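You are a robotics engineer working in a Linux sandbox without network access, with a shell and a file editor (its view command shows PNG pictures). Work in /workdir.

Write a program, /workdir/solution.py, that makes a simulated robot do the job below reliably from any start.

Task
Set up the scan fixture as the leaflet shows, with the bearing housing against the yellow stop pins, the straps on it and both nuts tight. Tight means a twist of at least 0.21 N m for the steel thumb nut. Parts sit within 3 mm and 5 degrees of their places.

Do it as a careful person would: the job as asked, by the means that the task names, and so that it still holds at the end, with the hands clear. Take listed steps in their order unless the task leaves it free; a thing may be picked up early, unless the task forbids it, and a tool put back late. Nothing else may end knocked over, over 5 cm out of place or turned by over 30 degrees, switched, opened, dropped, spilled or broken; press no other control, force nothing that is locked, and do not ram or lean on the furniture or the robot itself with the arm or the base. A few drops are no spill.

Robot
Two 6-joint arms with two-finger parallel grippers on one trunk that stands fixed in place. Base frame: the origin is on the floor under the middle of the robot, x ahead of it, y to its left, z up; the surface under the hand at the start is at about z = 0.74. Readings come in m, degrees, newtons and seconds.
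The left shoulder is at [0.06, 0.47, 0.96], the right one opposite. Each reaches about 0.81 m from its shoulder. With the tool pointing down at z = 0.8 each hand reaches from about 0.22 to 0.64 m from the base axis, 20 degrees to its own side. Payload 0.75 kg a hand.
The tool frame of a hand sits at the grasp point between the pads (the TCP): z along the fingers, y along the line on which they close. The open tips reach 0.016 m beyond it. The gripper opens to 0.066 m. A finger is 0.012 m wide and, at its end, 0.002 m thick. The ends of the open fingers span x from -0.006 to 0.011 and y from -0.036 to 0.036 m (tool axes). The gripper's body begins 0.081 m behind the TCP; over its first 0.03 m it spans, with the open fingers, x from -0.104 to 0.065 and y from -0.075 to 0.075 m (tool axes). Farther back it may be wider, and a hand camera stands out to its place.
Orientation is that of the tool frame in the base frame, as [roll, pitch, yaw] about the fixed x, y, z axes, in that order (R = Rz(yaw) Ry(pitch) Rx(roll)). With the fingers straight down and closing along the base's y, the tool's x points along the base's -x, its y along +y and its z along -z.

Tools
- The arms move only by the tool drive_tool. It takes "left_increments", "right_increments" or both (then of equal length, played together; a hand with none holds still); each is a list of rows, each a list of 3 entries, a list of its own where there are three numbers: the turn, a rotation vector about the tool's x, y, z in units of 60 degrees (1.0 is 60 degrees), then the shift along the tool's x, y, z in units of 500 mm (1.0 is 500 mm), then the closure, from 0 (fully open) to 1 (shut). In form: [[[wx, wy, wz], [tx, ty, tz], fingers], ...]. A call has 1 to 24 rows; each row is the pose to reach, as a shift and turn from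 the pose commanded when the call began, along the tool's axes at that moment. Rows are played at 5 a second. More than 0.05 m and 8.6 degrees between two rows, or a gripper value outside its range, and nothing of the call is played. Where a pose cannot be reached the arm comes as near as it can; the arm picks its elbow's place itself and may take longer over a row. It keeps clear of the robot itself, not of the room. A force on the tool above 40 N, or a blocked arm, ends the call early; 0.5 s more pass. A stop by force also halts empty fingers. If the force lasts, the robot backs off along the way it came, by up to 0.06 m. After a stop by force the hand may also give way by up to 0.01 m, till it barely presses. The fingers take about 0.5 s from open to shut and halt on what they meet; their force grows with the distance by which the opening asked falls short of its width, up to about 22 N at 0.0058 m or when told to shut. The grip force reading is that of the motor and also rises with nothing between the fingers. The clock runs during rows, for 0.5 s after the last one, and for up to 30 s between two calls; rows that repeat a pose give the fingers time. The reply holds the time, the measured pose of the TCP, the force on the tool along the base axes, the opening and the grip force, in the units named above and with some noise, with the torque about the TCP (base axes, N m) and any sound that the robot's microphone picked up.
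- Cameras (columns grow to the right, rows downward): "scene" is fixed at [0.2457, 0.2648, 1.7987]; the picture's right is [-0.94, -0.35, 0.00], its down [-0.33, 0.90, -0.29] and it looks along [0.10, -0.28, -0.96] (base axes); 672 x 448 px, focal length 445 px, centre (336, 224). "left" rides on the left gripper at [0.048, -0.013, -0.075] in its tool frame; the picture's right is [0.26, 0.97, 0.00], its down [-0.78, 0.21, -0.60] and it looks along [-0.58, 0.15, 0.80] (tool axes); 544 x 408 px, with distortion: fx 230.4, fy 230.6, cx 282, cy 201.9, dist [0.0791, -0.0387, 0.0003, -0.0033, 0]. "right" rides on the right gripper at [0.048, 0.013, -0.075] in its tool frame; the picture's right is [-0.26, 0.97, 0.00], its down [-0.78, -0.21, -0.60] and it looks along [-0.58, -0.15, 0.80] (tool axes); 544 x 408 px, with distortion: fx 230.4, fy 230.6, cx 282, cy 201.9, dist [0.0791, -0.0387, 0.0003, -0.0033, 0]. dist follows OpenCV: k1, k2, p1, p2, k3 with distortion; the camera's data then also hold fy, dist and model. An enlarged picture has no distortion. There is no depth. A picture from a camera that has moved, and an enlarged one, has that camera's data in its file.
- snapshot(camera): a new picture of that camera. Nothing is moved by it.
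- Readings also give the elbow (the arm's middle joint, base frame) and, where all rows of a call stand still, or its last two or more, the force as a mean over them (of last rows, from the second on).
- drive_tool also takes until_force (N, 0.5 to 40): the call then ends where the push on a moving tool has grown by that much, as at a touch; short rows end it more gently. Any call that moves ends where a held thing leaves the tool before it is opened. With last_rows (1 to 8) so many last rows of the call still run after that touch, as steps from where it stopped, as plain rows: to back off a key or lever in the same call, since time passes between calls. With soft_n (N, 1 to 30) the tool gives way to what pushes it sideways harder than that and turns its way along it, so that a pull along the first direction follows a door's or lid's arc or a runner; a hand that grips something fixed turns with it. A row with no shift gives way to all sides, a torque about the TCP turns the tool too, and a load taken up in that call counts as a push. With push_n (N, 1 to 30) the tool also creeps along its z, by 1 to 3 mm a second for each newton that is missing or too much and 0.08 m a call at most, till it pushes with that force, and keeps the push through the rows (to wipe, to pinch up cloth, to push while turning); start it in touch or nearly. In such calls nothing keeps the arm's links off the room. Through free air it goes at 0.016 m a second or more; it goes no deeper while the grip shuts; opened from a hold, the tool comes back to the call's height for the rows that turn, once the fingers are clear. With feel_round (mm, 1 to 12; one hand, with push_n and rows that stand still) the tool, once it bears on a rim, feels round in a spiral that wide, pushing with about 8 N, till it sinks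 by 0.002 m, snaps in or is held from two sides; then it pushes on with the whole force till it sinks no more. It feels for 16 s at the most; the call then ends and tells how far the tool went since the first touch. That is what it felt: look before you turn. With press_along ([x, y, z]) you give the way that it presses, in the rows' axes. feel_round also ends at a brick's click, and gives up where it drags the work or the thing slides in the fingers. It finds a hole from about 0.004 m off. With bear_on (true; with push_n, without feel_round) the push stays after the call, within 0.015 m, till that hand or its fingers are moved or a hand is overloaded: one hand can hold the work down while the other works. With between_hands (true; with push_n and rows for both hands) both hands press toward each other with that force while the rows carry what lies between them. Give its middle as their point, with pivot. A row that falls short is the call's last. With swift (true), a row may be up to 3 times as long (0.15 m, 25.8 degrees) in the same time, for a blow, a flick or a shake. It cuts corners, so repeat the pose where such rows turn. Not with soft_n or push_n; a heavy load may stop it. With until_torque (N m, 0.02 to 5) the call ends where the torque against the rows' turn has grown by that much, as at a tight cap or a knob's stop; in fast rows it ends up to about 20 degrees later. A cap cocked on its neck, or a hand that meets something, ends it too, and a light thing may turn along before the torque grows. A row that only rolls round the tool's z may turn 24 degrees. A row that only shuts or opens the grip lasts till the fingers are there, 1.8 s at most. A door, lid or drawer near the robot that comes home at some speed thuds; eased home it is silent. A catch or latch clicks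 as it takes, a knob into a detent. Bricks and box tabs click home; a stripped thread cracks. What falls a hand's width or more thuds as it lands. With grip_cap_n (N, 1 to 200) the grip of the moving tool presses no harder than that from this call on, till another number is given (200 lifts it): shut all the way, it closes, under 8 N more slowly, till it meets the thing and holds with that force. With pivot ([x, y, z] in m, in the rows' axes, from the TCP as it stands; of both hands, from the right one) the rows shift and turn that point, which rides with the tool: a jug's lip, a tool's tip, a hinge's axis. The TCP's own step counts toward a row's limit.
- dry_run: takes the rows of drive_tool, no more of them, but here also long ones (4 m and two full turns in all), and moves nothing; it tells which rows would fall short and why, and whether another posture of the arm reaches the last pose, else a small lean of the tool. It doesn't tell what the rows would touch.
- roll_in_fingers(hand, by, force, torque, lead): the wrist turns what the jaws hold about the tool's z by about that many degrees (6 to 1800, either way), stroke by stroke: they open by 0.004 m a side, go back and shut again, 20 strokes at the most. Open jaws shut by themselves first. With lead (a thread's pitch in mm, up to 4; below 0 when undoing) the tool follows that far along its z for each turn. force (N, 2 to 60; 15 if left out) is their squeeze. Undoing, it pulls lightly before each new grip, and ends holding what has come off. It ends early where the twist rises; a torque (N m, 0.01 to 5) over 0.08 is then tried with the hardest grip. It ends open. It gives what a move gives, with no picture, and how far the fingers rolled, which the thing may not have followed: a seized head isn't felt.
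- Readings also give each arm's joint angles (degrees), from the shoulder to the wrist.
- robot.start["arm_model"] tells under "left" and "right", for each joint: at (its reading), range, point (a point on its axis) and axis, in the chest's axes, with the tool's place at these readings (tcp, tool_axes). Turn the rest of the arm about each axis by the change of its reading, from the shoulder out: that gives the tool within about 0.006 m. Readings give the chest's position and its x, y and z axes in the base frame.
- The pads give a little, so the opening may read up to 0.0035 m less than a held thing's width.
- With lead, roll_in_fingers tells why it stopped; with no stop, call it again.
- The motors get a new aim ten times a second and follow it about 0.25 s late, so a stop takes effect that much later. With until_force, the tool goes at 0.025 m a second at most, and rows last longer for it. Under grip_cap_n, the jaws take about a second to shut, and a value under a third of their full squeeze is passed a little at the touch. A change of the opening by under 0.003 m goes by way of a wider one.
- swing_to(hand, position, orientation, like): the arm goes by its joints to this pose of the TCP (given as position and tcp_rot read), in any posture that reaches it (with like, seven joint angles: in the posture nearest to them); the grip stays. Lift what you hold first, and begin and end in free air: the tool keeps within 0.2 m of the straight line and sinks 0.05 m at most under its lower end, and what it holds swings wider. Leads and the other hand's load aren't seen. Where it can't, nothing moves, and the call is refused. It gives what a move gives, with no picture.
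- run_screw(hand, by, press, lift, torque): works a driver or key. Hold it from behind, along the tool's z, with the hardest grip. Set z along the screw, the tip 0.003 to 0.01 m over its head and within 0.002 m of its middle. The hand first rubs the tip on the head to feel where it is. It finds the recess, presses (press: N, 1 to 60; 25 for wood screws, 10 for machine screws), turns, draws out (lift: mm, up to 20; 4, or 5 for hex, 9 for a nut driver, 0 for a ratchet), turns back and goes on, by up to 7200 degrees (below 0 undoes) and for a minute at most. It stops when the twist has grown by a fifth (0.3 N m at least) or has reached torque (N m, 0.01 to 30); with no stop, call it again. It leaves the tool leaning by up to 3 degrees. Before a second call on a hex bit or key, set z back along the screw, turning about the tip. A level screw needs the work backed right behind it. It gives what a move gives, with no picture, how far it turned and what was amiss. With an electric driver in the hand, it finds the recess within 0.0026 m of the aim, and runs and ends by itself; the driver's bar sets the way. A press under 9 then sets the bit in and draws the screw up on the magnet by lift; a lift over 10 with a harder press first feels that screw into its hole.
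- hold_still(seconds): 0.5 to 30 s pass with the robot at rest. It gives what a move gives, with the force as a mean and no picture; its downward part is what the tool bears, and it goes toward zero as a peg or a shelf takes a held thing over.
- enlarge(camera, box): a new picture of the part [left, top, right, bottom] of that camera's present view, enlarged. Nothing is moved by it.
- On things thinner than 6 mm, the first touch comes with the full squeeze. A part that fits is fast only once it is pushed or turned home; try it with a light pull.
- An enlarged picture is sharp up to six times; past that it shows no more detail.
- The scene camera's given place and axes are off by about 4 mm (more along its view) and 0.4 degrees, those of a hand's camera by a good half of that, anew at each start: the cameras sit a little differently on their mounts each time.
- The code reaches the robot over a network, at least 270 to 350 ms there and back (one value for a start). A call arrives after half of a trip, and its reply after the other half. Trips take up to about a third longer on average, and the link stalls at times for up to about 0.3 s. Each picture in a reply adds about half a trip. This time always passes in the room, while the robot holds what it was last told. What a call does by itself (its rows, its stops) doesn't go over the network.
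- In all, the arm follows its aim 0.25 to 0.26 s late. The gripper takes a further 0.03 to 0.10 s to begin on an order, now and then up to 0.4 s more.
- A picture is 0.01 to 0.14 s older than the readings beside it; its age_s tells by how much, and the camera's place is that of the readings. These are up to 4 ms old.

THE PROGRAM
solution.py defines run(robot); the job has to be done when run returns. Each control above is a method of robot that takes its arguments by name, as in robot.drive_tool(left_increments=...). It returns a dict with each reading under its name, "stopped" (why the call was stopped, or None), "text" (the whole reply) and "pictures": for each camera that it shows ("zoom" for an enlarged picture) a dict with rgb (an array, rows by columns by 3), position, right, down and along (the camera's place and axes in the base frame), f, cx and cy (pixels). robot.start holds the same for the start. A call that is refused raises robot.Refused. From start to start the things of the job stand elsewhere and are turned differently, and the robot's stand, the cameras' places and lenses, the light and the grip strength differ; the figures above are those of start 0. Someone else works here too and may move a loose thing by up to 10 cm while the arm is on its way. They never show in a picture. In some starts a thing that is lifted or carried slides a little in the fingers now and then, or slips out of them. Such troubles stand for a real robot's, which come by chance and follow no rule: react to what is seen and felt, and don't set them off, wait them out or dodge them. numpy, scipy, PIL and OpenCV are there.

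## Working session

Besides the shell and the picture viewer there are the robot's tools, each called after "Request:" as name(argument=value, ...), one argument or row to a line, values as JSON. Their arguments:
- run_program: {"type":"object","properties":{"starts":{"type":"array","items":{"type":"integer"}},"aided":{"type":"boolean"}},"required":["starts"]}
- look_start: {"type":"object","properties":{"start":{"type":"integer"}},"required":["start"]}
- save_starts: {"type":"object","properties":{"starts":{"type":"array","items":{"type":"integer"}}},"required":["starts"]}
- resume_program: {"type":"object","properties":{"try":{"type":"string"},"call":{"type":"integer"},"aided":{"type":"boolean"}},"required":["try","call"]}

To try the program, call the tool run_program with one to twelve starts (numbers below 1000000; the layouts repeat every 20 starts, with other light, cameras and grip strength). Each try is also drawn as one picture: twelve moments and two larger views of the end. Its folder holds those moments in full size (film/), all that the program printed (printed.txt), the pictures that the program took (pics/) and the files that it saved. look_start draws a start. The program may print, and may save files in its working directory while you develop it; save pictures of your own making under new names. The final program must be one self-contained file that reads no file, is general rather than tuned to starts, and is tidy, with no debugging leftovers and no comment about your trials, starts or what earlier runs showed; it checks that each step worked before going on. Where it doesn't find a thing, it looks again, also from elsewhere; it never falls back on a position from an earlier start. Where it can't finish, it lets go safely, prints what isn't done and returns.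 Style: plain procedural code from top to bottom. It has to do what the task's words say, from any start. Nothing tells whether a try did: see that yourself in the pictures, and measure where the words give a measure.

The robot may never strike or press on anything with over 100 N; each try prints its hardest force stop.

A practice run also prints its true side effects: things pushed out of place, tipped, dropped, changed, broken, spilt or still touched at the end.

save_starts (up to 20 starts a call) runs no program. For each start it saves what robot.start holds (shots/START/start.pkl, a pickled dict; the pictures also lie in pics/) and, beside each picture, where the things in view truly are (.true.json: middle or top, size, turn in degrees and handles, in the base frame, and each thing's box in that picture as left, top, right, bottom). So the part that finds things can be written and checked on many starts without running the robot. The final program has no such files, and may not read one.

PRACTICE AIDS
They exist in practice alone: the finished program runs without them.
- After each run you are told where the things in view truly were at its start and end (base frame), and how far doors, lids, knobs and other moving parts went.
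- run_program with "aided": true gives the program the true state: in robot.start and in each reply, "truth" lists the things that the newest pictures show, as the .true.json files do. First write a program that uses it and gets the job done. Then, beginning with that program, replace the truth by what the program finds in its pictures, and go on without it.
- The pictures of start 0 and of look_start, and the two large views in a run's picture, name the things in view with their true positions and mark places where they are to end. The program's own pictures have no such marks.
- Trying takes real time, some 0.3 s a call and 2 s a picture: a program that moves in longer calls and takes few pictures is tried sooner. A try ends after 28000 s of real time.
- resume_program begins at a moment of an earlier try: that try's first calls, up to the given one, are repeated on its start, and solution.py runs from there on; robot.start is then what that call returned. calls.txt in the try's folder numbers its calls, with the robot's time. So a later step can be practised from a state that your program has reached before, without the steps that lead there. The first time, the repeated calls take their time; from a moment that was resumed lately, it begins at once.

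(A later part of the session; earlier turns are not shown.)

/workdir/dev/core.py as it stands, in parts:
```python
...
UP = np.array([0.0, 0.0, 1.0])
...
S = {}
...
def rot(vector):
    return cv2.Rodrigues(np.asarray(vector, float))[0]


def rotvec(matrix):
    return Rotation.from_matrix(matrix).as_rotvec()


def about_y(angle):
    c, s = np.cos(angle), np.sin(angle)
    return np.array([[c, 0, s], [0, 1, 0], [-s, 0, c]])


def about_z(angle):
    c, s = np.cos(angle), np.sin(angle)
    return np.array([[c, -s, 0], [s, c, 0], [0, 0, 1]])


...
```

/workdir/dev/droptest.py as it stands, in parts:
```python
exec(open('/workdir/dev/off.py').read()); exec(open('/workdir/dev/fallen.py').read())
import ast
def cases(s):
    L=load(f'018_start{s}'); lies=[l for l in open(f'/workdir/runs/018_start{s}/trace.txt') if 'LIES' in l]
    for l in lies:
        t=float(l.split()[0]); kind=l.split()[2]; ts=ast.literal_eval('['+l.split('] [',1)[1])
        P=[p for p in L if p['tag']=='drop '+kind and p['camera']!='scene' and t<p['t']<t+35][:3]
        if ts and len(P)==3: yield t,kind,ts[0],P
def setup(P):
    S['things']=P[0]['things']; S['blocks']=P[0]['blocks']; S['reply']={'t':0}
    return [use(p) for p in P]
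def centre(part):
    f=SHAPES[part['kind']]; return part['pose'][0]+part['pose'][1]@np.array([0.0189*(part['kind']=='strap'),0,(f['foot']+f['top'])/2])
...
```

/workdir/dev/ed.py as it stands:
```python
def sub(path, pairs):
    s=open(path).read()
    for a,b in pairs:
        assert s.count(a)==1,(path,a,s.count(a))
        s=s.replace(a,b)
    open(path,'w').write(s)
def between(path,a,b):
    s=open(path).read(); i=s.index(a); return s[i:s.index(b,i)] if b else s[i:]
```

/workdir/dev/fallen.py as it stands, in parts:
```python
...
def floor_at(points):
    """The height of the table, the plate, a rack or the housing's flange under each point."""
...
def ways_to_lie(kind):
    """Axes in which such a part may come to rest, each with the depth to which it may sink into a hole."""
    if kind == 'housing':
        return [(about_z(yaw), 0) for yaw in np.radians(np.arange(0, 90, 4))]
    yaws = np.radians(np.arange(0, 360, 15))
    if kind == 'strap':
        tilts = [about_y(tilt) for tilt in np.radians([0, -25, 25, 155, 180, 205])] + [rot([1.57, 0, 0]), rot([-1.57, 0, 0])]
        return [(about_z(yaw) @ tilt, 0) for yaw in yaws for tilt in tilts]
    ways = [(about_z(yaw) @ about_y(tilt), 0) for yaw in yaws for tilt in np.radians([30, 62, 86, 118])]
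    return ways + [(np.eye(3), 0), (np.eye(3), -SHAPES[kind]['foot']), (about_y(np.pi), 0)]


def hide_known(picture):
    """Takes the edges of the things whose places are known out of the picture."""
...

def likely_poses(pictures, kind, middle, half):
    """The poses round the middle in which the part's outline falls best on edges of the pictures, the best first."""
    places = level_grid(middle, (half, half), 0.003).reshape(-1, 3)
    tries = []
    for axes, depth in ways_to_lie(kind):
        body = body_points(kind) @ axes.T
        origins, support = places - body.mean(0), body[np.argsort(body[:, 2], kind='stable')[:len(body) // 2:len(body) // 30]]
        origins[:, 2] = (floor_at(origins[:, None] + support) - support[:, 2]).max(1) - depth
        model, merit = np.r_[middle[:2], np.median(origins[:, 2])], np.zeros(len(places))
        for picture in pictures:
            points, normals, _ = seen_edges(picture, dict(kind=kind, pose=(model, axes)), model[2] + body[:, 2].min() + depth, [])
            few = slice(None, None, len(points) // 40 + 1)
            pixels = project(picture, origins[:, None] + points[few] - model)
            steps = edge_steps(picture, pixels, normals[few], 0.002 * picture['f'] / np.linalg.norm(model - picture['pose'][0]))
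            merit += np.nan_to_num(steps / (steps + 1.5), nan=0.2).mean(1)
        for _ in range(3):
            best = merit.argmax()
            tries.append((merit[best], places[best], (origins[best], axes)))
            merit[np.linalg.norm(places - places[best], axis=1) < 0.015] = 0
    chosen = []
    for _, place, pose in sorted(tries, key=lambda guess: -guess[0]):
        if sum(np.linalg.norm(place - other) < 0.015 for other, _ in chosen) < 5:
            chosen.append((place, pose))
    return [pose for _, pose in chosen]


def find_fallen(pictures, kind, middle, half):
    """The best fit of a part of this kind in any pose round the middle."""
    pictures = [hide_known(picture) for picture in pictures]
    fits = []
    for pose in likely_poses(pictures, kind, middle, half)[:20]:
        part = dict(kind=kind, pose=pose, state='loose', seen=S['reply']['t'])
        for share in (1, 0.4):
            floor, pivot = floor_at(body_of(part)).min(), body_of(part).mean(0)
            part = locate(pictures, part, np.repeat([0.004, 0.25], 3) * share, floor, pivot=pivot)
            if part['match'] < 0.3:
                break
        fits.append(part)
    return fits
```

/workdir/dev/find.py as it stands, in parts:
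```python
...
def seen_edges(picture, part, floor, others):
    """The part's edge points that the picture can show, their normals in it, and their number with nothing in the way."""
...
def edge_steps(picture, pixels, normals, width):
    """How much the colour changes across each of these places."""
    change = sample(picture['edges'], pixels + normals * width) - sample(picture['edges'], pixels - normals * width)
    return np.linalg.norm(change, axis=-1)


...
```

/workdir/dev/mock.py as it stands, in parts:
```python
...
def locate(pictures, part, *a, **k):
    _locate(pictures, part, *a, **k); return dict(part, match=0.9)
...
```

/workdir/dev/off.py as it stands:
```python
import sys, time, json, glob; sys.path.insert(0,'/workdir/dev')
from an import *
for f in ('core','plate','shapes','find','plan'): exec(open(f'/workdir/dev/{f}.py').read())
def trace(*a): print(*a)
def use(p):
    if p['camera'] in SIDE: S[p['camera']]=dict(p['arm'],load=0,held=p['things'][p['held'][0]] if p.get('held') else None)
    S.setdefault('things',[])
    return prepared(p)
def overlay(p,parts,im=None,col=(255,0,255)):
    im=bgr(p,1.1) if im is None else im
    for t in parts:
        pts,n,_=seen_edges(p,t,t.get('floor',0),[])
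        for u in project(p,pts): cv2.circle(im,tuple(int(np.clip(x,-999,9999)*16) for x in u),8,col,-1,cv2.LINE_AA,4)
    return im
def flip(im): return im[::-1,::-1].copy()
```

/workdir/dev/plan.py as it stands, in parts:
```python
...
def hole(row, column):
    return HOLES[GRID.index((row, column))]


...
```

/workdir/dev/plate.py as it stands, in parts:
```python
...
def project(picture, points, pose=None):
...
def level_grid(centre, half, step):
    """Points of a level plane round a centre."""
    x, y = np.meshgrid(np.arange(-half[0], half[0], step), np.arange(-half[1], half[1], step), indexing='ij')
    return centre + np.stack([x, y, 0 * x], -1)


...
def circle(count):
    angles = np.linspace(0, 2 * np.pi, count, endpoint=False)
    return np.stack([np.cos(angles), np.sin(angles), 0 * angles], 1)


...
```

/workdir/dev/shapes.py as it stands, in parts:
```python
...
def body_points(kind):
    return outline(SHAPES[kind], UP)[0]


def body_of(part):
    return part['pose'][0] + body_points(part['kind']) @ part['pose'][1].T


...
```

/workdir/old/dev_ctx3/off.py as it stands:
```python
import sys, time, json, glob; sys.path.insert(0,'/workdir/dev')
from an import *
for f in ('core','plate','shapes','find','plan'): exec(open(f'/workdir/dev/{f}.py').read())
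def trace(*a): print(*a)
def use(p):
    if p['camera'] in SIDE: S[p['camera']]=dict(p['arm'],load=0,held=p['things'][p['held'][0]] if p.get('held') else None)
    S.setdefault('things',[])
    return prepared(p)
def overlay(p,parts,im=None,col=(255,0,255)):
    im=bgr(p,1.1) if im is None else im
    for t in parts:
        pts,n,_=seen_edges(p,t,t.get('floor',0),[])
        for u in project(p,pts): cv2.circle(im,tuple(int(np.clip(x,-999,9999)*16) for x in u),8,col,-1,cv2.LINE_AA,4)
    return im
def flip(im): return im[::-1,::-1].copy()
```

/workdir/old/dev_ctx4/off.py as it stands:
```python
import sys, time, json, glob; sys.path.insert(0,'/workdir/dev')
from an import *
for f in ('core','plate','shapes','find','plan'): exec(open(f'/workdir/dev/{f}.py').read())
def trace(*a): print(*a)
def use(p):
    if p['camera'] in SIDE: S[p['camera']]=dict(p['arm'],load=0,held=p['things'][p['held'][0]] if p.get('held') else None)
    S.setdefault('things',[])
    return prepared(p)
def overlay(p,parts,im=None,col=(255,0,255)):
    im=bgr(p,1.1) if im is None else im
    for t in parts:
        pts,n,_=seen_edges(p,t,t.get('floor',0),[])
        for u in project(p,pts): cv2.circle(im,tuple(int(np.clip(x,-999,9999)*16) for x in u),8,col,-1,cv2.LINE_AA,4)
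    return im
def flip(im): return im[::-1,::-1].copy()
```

View /tmp/h.png

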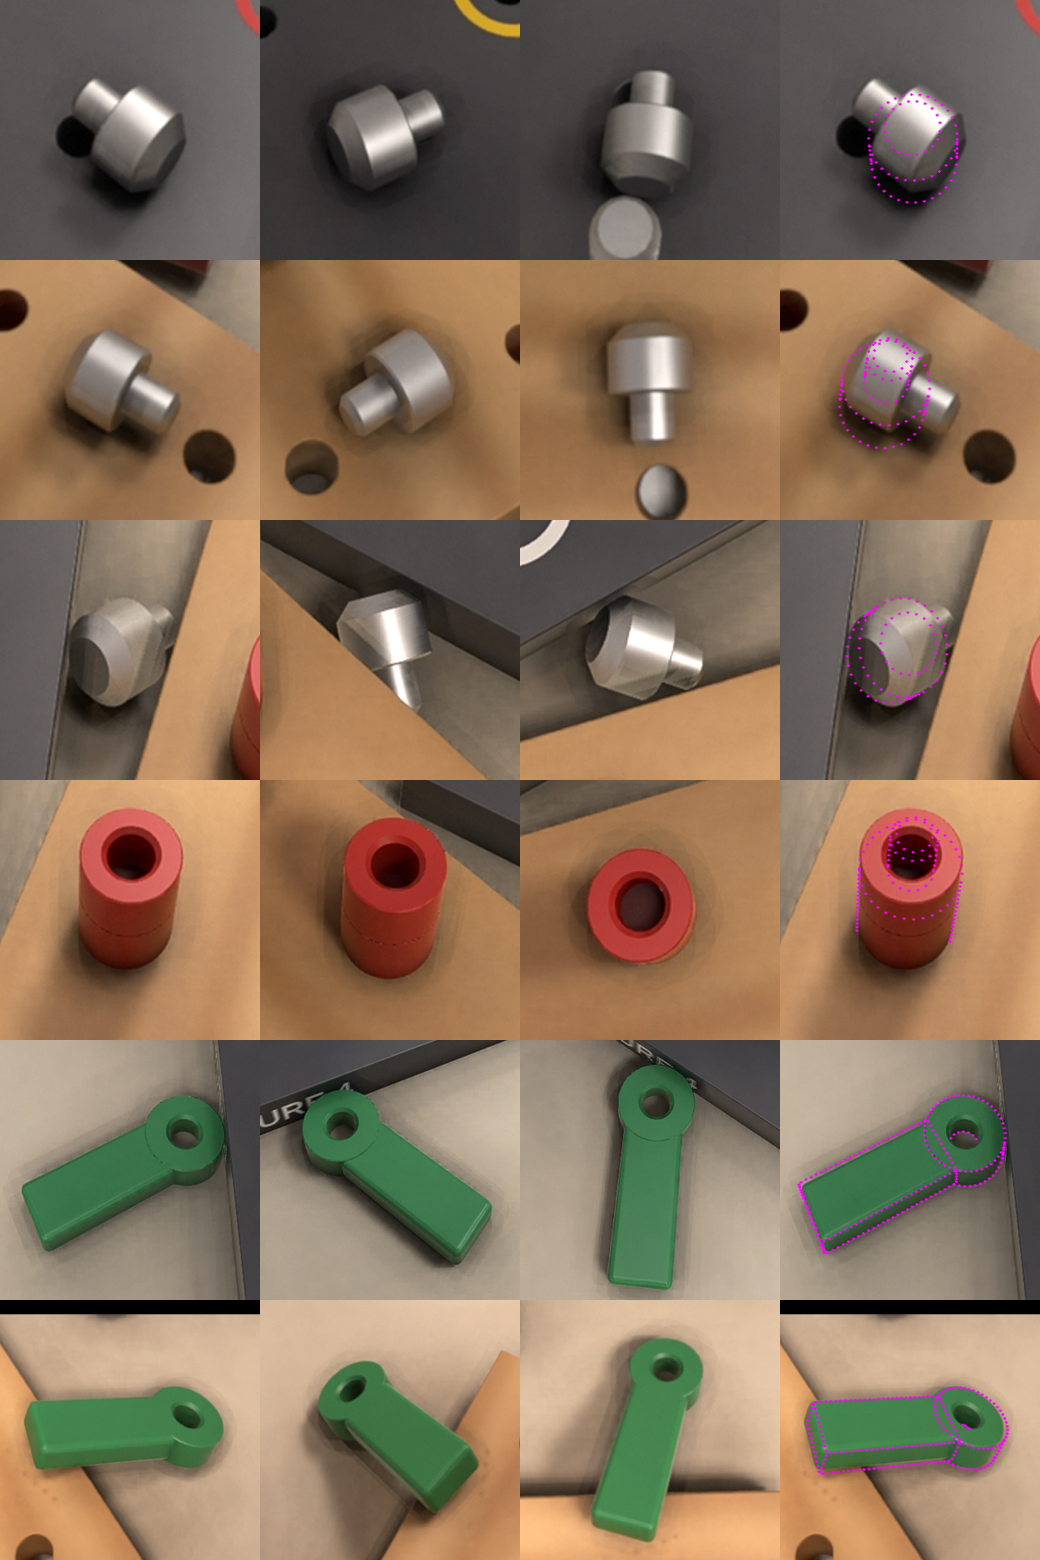

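```bash
cd /workdir; python - <<'E'
exec(open('dev/ed.py').read())
f='dev/fallen.py'
sub(f,[
("""        tilts = [about_y(tilt) for tilt in np.radians([0, -25, 25, 155, 180, 205])] + [rot([1.57, 0, 0]), rot([-1.57, 0, 0])]
        return [(about_z(yaw) @ tilt, 0) for yaw in yaws for tilt in tilts]
""","""        return [(rot(UP * yaw) @ rot(tilt), 0) for yaw in yaws for tilt in ((0, 0, 0), (0, 0.4, 0), (0, -0.4, 0), (1.57, 0, 0))]
"""),
("[30, 62, 86, 118]","[30, 62, 88, 118]"),
(between(f,"    chosen = []",None),'''    chosen = []
    for _, place, pose in sorted(tries, key=lambda guess: -guess[0]):
        near = [other for spot, other in chosen if np.linalg.norm(place - spot) < 0.015]
        if len(near) < 10 and not any(alike(pose, other) for other in near):
            chosen.append((place, pose))
    return [pose for _, pose in chosen]


def alike(pose, other):
    return np.linalg.norm(pose[0] - other[0]) < 0.007 and np.linalg.norm(rotvec(pose[1].T @ other[1])) < 0.45


def misfit(part):
    """How far the part in its pose would float over, or sink into, what is under it; a peg may be in a hole."""
    body = body_of(part)
    heights = body[:, 2] - floor_at(body)
    return max(heights.min(), -np.percentile(heights[body_points(part['kind'])[:, 2] >= 0], 10))


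def find_fallen(pictures, kind, middle, half):
    """The best fit of a part of this kind in any pose round the middle."""
    pictures = [hide_known(picture) for picture in pictures]
    fits = []
    for pose in likely_poses(pictures, kind, middle, half)[:25]:
        part = dict(kind=kind, pose=pose, state='loose', seen=S['reply']['t'])
        for share in (1, 0.5, 0.25):
            floor, pivot = floor_at(body_of(part)).min(), body_of(part).mean(0)
            part = locate(pictures, part, np.repeat([0.004, 0.3], 3) * share, floor, pivot=pivot)
            if part['match'] < 0.25:
                break
        fits.append(dict(part, match=part['match'] - 50 * max(misfit(part) - 0.002, 0)))
    return fits
'''),
])
E
export OMP_NUM_THREADS=1 OPENBLAS_NUM_THREADS=1; python dev/droptest.py 1 5 > /tmp/o1 2>&1 & python dev/droptest.py 3 6 > /tmp/o2 2>&1; wait; cat /tmp/o1 /tmp/o2 | grep -v "post\|pin"; cat /tmp/o1 /tmp/o2 | grep "post\|pin" | awk '{printf "%s:%s/%s/%s ", $3,$9,$11,$22}'
```

```text
1 125 standoff tilt 90 | best #2 0.69 off 1.0 tilt 89 | first good 0 | best far 0.23 | 9s
1 168 standoff tilt 0 | best #14 0.88 off 0.6 tilt 0 | first good 0 | best far 0.80 | 13s
1 209 standoff tilt 90 | best #0 0.84 off 1.1 tilt 91 | first good 0 | best far 0.76 | 12s
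1 253 button tilt 90 | best #10 0.42 off 3.7 tilt 167 | first good 5 | best far 0.28 | 8s
1 297 button tilt 90 | best #0 0.68 off 1.3 tilt 90 | first good 0 | best far 0.00 | 7s
1 337 button tilt 90 | best #6 0.54 off 1.9 tilt 89 | first good 0 | best far 0.41 | 9s
1 528 sleeve tilt 90 | best #0 0.77 off 0.7 tilt 90 | first good 0 | best far 0.38 | 12s
1 578 strap tilt 0 | best #6 0.73 off 1.2 tilt 1 | first good 0 | best far 0.48 | 17s
1 865 housing tilt 0 | best #0 0.54 off 3.3 tilt 0 | first good 0 | best far 0.00 | 8s
5 667 strap tilt 0 | best #1 0.75 off 0.5 tilt 1 | first good 0 | best far 0.49 | 16s
5 722 strap tilt 0 | best #0 0.75 off 0.9 tilt 0 | first good 0 | best far 0.52 | 16s
3 120 standoff tilt 180 | best #0 0.58 off 1.0 tilt 180 | first good 0 | best far 0.22 | 7s
3 163 standoff tilt 0 | best #0 0.61 off 1.6 tilt 2 | first good 0 | best far 0.26 | 10s
3 203 standoff tilt 0 | best #3 0.61 off 49.5 tilt 1 | first good 1 | best far 0.61 | 11s
3 246 button tilt 0 | best #0 0.56 off 1.2 tilt 7 | first good 0 | best far 0.37 | 9s
3 289 button tilt 42 | best #14 0.59 off 1.8 tilt 42 | first good 1 | best far 0.53 | 9s
3 330 button tilt 64 | best #0 0.45 off 4.8 tilt 19 | first good 0 | best far 0.43 | 8s
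3 527 sleeve tilt 90 | best #4 0.69 off 1.4 tilt 90 | first good 0 | best far 0.29 | 10s
3 615 strap tilt 155 | best #7 0.58 off 0.9 tilt 25 | first good 0 | best far 0.32 | 11s
3 849 housing tilt 8 | best #0 0.50 off 4.5 tilt 8 | first good 0 | best far 0.17 | 9s
6 888 strap tilt 0 | best #0 0.75 off 0.5 tilt 2 | first good 0 | best far 0.50 | 13s
6 943 strap tilt 0 | best #8 0.79 off 0.5 tilt 0 | first good 0 | best far 0.55 | 18s
pin:0.70/0.5/| pin:0.82/0.6/| pin:0.85/0.8/| post:0.69/0.6/| post:0.75/1.0/| post:0.77/0.7/| post:0.91/0.8/| post:0.78/0.9/| post:0.79/1.1/| post:0.71/1.6/| pin:0.62/1.3/| pin:0.58/53.5/| pin:0.48/0.9/| post:0.56/1.3/| post:0.71/1.1/| post:0.77/1.1/| post:0.81/0.5/| post:0.83/0.7/| post:0.79/0.4/| post:0.79/45.3/| 
```

```bash
cd /workdir; cat > /tmp/a.py <<'E'
import sys; __name__='x'
exec(open('/workdir/dev/droptest.py').read())
rows=[]
for t,kind,truth,P in cases(1):
    if kind!='button': continue
    P=setup(P); c=np.array(truth['centre'])+[0.0022,0,0]; print(truth['size'])
    fits=[]
    for yaw in np.radians(np.arange(0,360,20)):
        R=about_z(yaw)@about_y(np.pi/2); part=dict(kind=kind,pose=(c-R[:,2]*0.0015,R))
        for sh in (1,0.4): part=locate(P,part,np.repeat([0.002,0.25],3)*sh,c[2]-0.008)
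        fits.append(part)
    f=max(fits,key=lambda f:f['match']); print(round(t),f['match'],(centre(f)-c)*1000,misfit(f), [round(x['match'],2) for x in fits])
    row=[]
    for k,p in enumerate(P):
        u=project(p,c); r=0.016*p['f']/np.linalg.norm(c-p['pose'][0]); z=200/r
        im=cv2.warpAffine(bgr(p,1.3),np.array([[z,0,200-z*u[0]],[0,z,200-z*u[1]]]),(400,400),flags=cv2.INTER_CUBIC)
        for w in project(p,seen_edges(p,f,c[2]-0.008,[])[0]): cv2.circle(im,tuple(int(x*16) for x in (w-u)*z+200),20,(255,0,255),-1,cv2.LINE_AA,4)
        row.append(flip(im))
    rows.append(np.hstack(row))
cv2.imwrite('/tmp/h.png',np.vstack(rows))
E
python /tmp/a.py
```

```text
[0.016, 0.016, 0.021]
253 0.6312056737588653 [ 0.06  0.16 -0.36] -0.0003734157644149638 [np.float64(0.3), np.float64(0.39), np.float64(0.26), np.float64(0.35), np.float64(0.31), np.float64(0.33), np.float64(0.32), np.float64(0.63), np.float64(0.63), np.float64(0.56), np.float64(0.33), np.float64(0.37), np.float64(0.3), np.float64(0.31), np.float64(0.34), np.float64(0.32), np.float64(0.3), np.float64(0.28)]
[0.016, 0.016, 0.021]
297 0.6656534954407295 [ 0.79 -0.53 -0.8 ] -0.00044815669586585366 [np.float64(0.51), np.float64(0.37), np.float64(0.33), np.float64(0.32), np.float64(0.31), np.float64(0.33), np.float64(0.38), np.float64(0.35), np.float64(0.34), np.float64(0.33), np.float64(0.29), np.float64(0.38), np.float64(0.28), np.float64(0.36), np.float64(0.28), np.float64(0.28), np.float64(0.34), np.float64(0.67)]
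[0.016, 0.016, 0.021]
337 0.6737160120845922 [ 0.93 -0.34 -0.41] -0.0005353037364452806 [np.float64(0.5), np.float64(0.34), np.float64(0.29), np.float64(0.31), np.float64(0.35), np.float64(0.33), np.float64(0.34), np.float64(0.32), np.float64(0.27), np.float64(0.3), np.float64(0.33), np.float64(0.28), np.float64(0.29), np.float64(0.32), np.float64(0.32), np.float64(0.29), np.float64(0.67), np.float64(0.5)]
```

View /tmp/h.png

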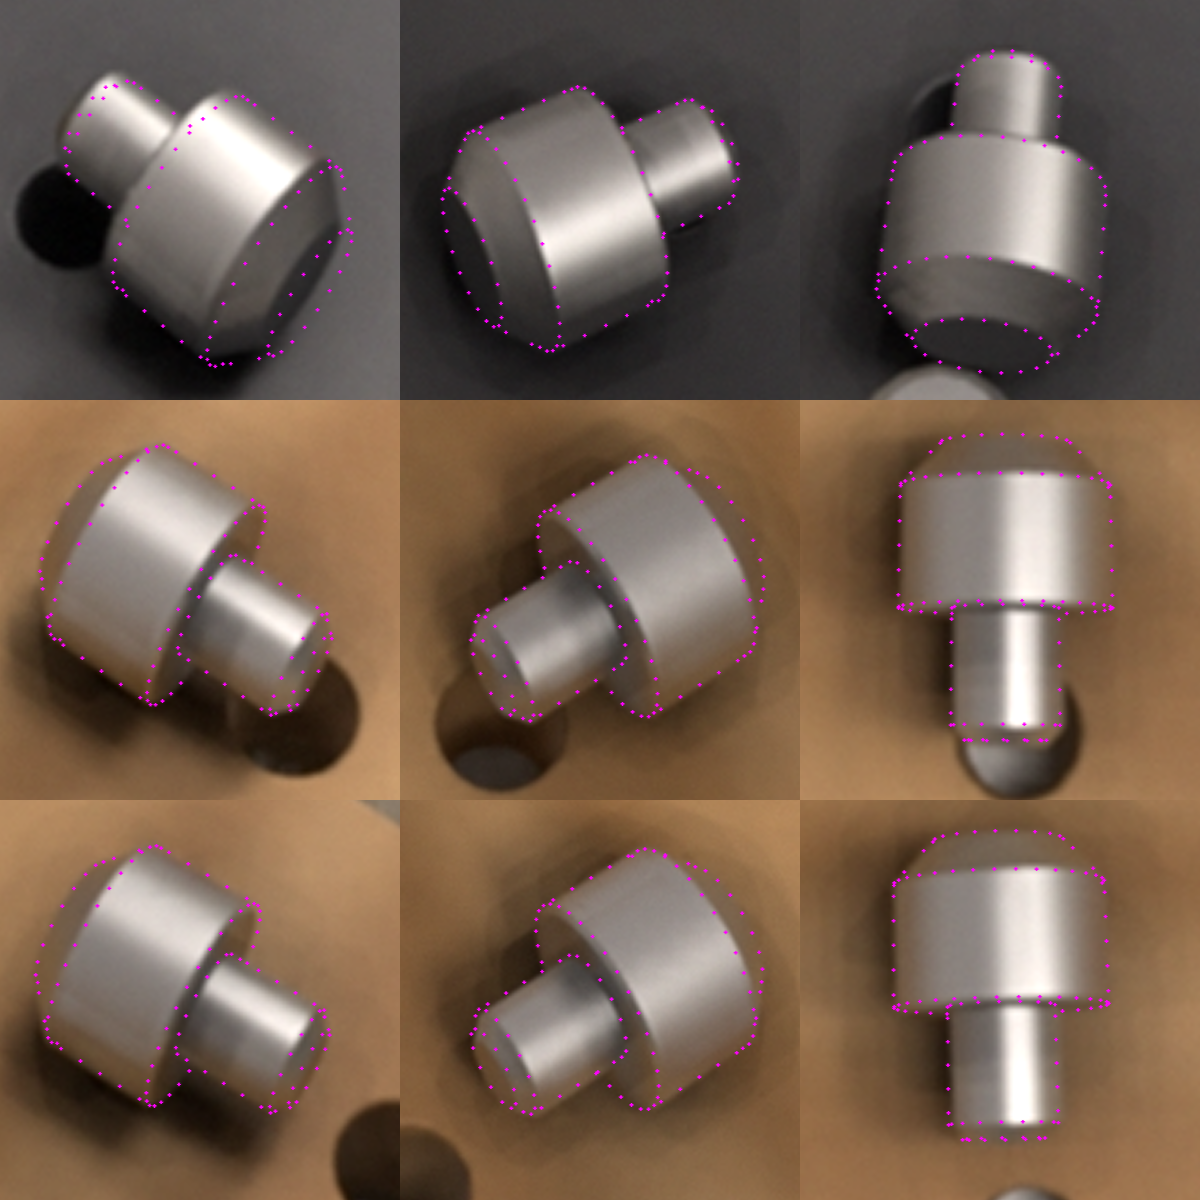

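```bash
cd /workdir; python - <<'E'
exec(open('dev/ed.py').read())
f='dev/fallen.py'
sub(f,[
(between(f,"def likely_poses","def misfit"),'''def likely_poses(pictures, kind, middle, half, step):
    """For each way to lie, how well the part's outline falls on edges round the middle, where best, and in which pose."""
    places = level_grid(middle, (half, half), step).reshape(-1, 3)
    guesses = []
    for axes, depth in ways_to_lie(kind):
        body = body_points(kind) @ axes.T
        support = body[np.argsort(body[:, 2], kind='stable')[:len(body) // 2:len(body) // 30]]
        origins = places - body.mean(0)
        origins[:, 2] = (floor_at(origins[:, None] + support) - support[:, 2]).max(1) - depth
        model, merit = np.r_[np.median(origins, 0)], np.zeros(len(places))
        for picture in pictures:
            points, normals, _ = seen_edges(picture, dict(kind=kind, pose=(model, axes)), model[2] + support[0, 2] + depth, [])
            few, scale = slice(None, None, len(points) // 50 + 1), picture['f'] / np.linalg.norm(model - picture['pose'][0])
            steps = edge_steps(picture, project(picture, origins[:, None] + points[few] - model), normals[few], 0.6 * step * scale)
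            merit += np.nan_to_num(steps / (steps + 1.5), nan=0.2).mean(1)
        while merit.max() > 0 and len(guesses) % 3 or not guesses or guesses[-1][2][1] is not axes:
            best = merit.argmax()
            guesses.append((merit[best], places[best], (origins[best], axes)))
            merit[np.linalg.norm(places - places[best], axis=1) < 0.02] = 0
    return sorted(guesses, key=lambda guess: -guess[0])


'''.replace('''        while merit.max() > 0 and len(guesses) % 3 or not guesses or guesses[-1][2][1] is not axes:
''','''        for _ in range(3):
''')),
(between(f,"    fits = []",None),'''    spots, fits = [], []
    for _, spot, _ in likely_poses(pictures, kind, middle, half, 0.003):
        if len(spots) < 4 and all(np.linalg.norm(spot - other) > 0.012 for other in spots):
            spots.append(spot)
    for spot in spots:
        for _, _, pose in likely_poses(pictures, kind, spot, 0.01, 0.0012)[:6]:
            part = dict(kind=kind, pose=pose, state='loose', seen=S['reply']['t'])
            for share in (1, 0.4):
                floor, pivot = floor_at(body_of(part)).min(), body_of(part).mean(0)
                part = locate(pictures, part, np.repeat([0.003, 0.3], 3) * share, floor, pivot=pivot)
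            fits.append(dict(part, match=part['match'] - 50 * max(misfit(part) - 0.002, 0)))
    return fits
'''),
])
E
export OMP_NUM_THREADS=1 OPENBLAS_NUM_THREADS=1; python dev/droptest.py 1 5 > /tmp/o1 2>&1 & python dev/droptest.py 3 6 > /tmp/o2 2>&1; wait; cat /tmp/o1 /tmp/o2 | awk '{printf "%s_%s %s t%s: %s %s off %s t%s far %s %s\n", $1,$2,$3,$5,$8,$9,$11,$13,$21,$23}' | paste - - 
```

```text
1_125 standoff t90: #2 0.69 off 1.0 t89 far 0.26 12s	1_168 standoff t0: #12 0.84 off 0.5 t1 far 0.78 12s
1_209 standoff t90: #1 0.84 off 1.1 t91 far 0.76 12s	1_253 button t90: #6 0.63 off 0.4 t90 far 0.32 8s
1_297 button t90: #1 0.69 off 1.3 t90 far 0.24 11s	1_337 button t90: #1 0.70 off 1.2 t90 far 0.41 10s
1_378 pin t90: #6 0.70 off 0.5 t90 far 0.34 14s	1_419 pin t90: #0 0.82 off 0.6 t90 far 0.38 12s
1_461 pin t0: #0 0.85 off 0.8 t0 far 0.35 12s	1_528 sleeve t90: #1 0.76 off 0.8 t90 far 0.44 11s
1_578 strap t0: #19 0.74 off 1.2 t1 far 0.51 18s	1_699 post t125: #3 0.69 off 0.6 t125 far 0.26 16s
1_742 post t0: #6 0.75 off 1.0 t0 far 0.32 16s	1_783 post t0: #0 0.76 off 0.7 t0 far 0.29 15s
1_823 post t80: #0 0.91 off 0.8 t80 far 0.56 15s	1_865 housing t0: #5 0.54 off 3.3 t0 far 0.13 16s
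5_667 strap t0: #1 0.75 off 0.5 t1 far 0.46 19s	5_722 strap t0: #3 0.75 off 0.8 t0 far 0.50 18s
5_819 post t80: #12 0.77 off 0.9 t80 far 0.52 17s	5_888 post t80: #9 0.77 off 1.1 t80 far 0.32 16s
5_928 post t80: #14 0.72 off 1.5 t80 far 0.49 17s	3_120 standoff t180: #0 0.58 off 1.0 t180 far 0.25 12s
3_163 standoff t0: #12 0.61 off 2.0 t1 far 0.27 12s	3_203 standoff t0: #6 0.61 off 49.5 t1 far 0.61 12s
3_246 button t0: #0 0.52 off 0.6 t4 far 0.37 10s	3_289 button t42: #0 0.55 off 45.5 t5 far 0.55 9s
3_330 button t64: #2 0.48 off 6.5 t33 far 0.44 9s	3_371 pin t0: #12 0.62 off 1.3 t0 far 0.26 11s
3_414 pin t90: #6 0.50 off 8.9 t90 far 0.34 13s	3_456 pin t23: #7 0.48 off 0.8 t23 far 0.38 13s
3_527 sleeve t90: #16 0.68 off 1.4 t90 far 0.24 12s	3_615 strap t155: #12 0.58 off 1.2 t26 far 0.31 17s
3_720 post t180: #12 0.57 off 1.4 t179 far 0.32 15s	3_766 post t180: #0 0.70 off 1.1 t180 far 0.27 16s
3_807 post t118: #4 0.77 off 0.9 t118 far 0.35 15s	3_849 housing t8: #2 0.49 off 4.3 t8 far 0.18 16s
6_888 strap t0: #6 0.76 off 0.5 t2 far 0.51 16s	6_943 strap t0: #5 0.79 off 0.6 t0 far 0.57 18s
6_1037 post t0: #1 0.81 off 0.5 t0 far 0.00 17s	6_1084 post t0: #5 0.83 off 0.6 t0 far 0.00 16s
6_1125 post t0: #15 0.79 off 0.4 t0 far 0.26 15s	6_1166 post t180: #6 0.79 off 0.3 t180 far 0.78 17s
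```

```bash
cd /workdir; ls dev; wc -l dev/*.py; cat dev/build.sh
```

```text
act.py
an.py
build.sh
core.py
droptest.py
e1.py
e2.py
e3.py
e4.py
e5.py
e6.py
e7.py
e8.py
e9.py
ed.py
fallen.py
find.py
fingerfit.py
kin.py
mock.py
off.py
plan.py
plantest.py
plate.py
plate0.py
shapes.py
trace.py
vis0.py
   532 dev/act.py
     9 dev/an.py
   321 dev/core.py
    24 dev/droptest.py
    48 dev/e1.py
    61 dev/e2.py
    55 dev/e3.py
    31 dev/e4.py
    27 dev/e5.py
    21 dev/e6.py
    11 dev/e7.py
    28 dev/e8.py
    47 dev/e9.py
     8 dev/ed.py
    81 dev/fallen.py
   200 dev/find.py
    50 dev/fingerfit.py
    42 dev/kin.py
    60 dev/mock.py
    15 dev/off.py
   208 dev/plan.py
    21 dev/plantest.py
   230 dev/plate.py
    83 dev/plate0.py
   149 dev/shapes.py
    61 dev/trace.py
    25 dev/vis0.py
  2448 total
#!/bin/sh
cd /workdir/dev && cat core.py plate.py shapes.py find.py plan.py act.py trace.py "$@" > ../solution.py && python -m py_compile ../solution.py && (python -m pyflakes ../solution.py 2>/dev/null; true)
```

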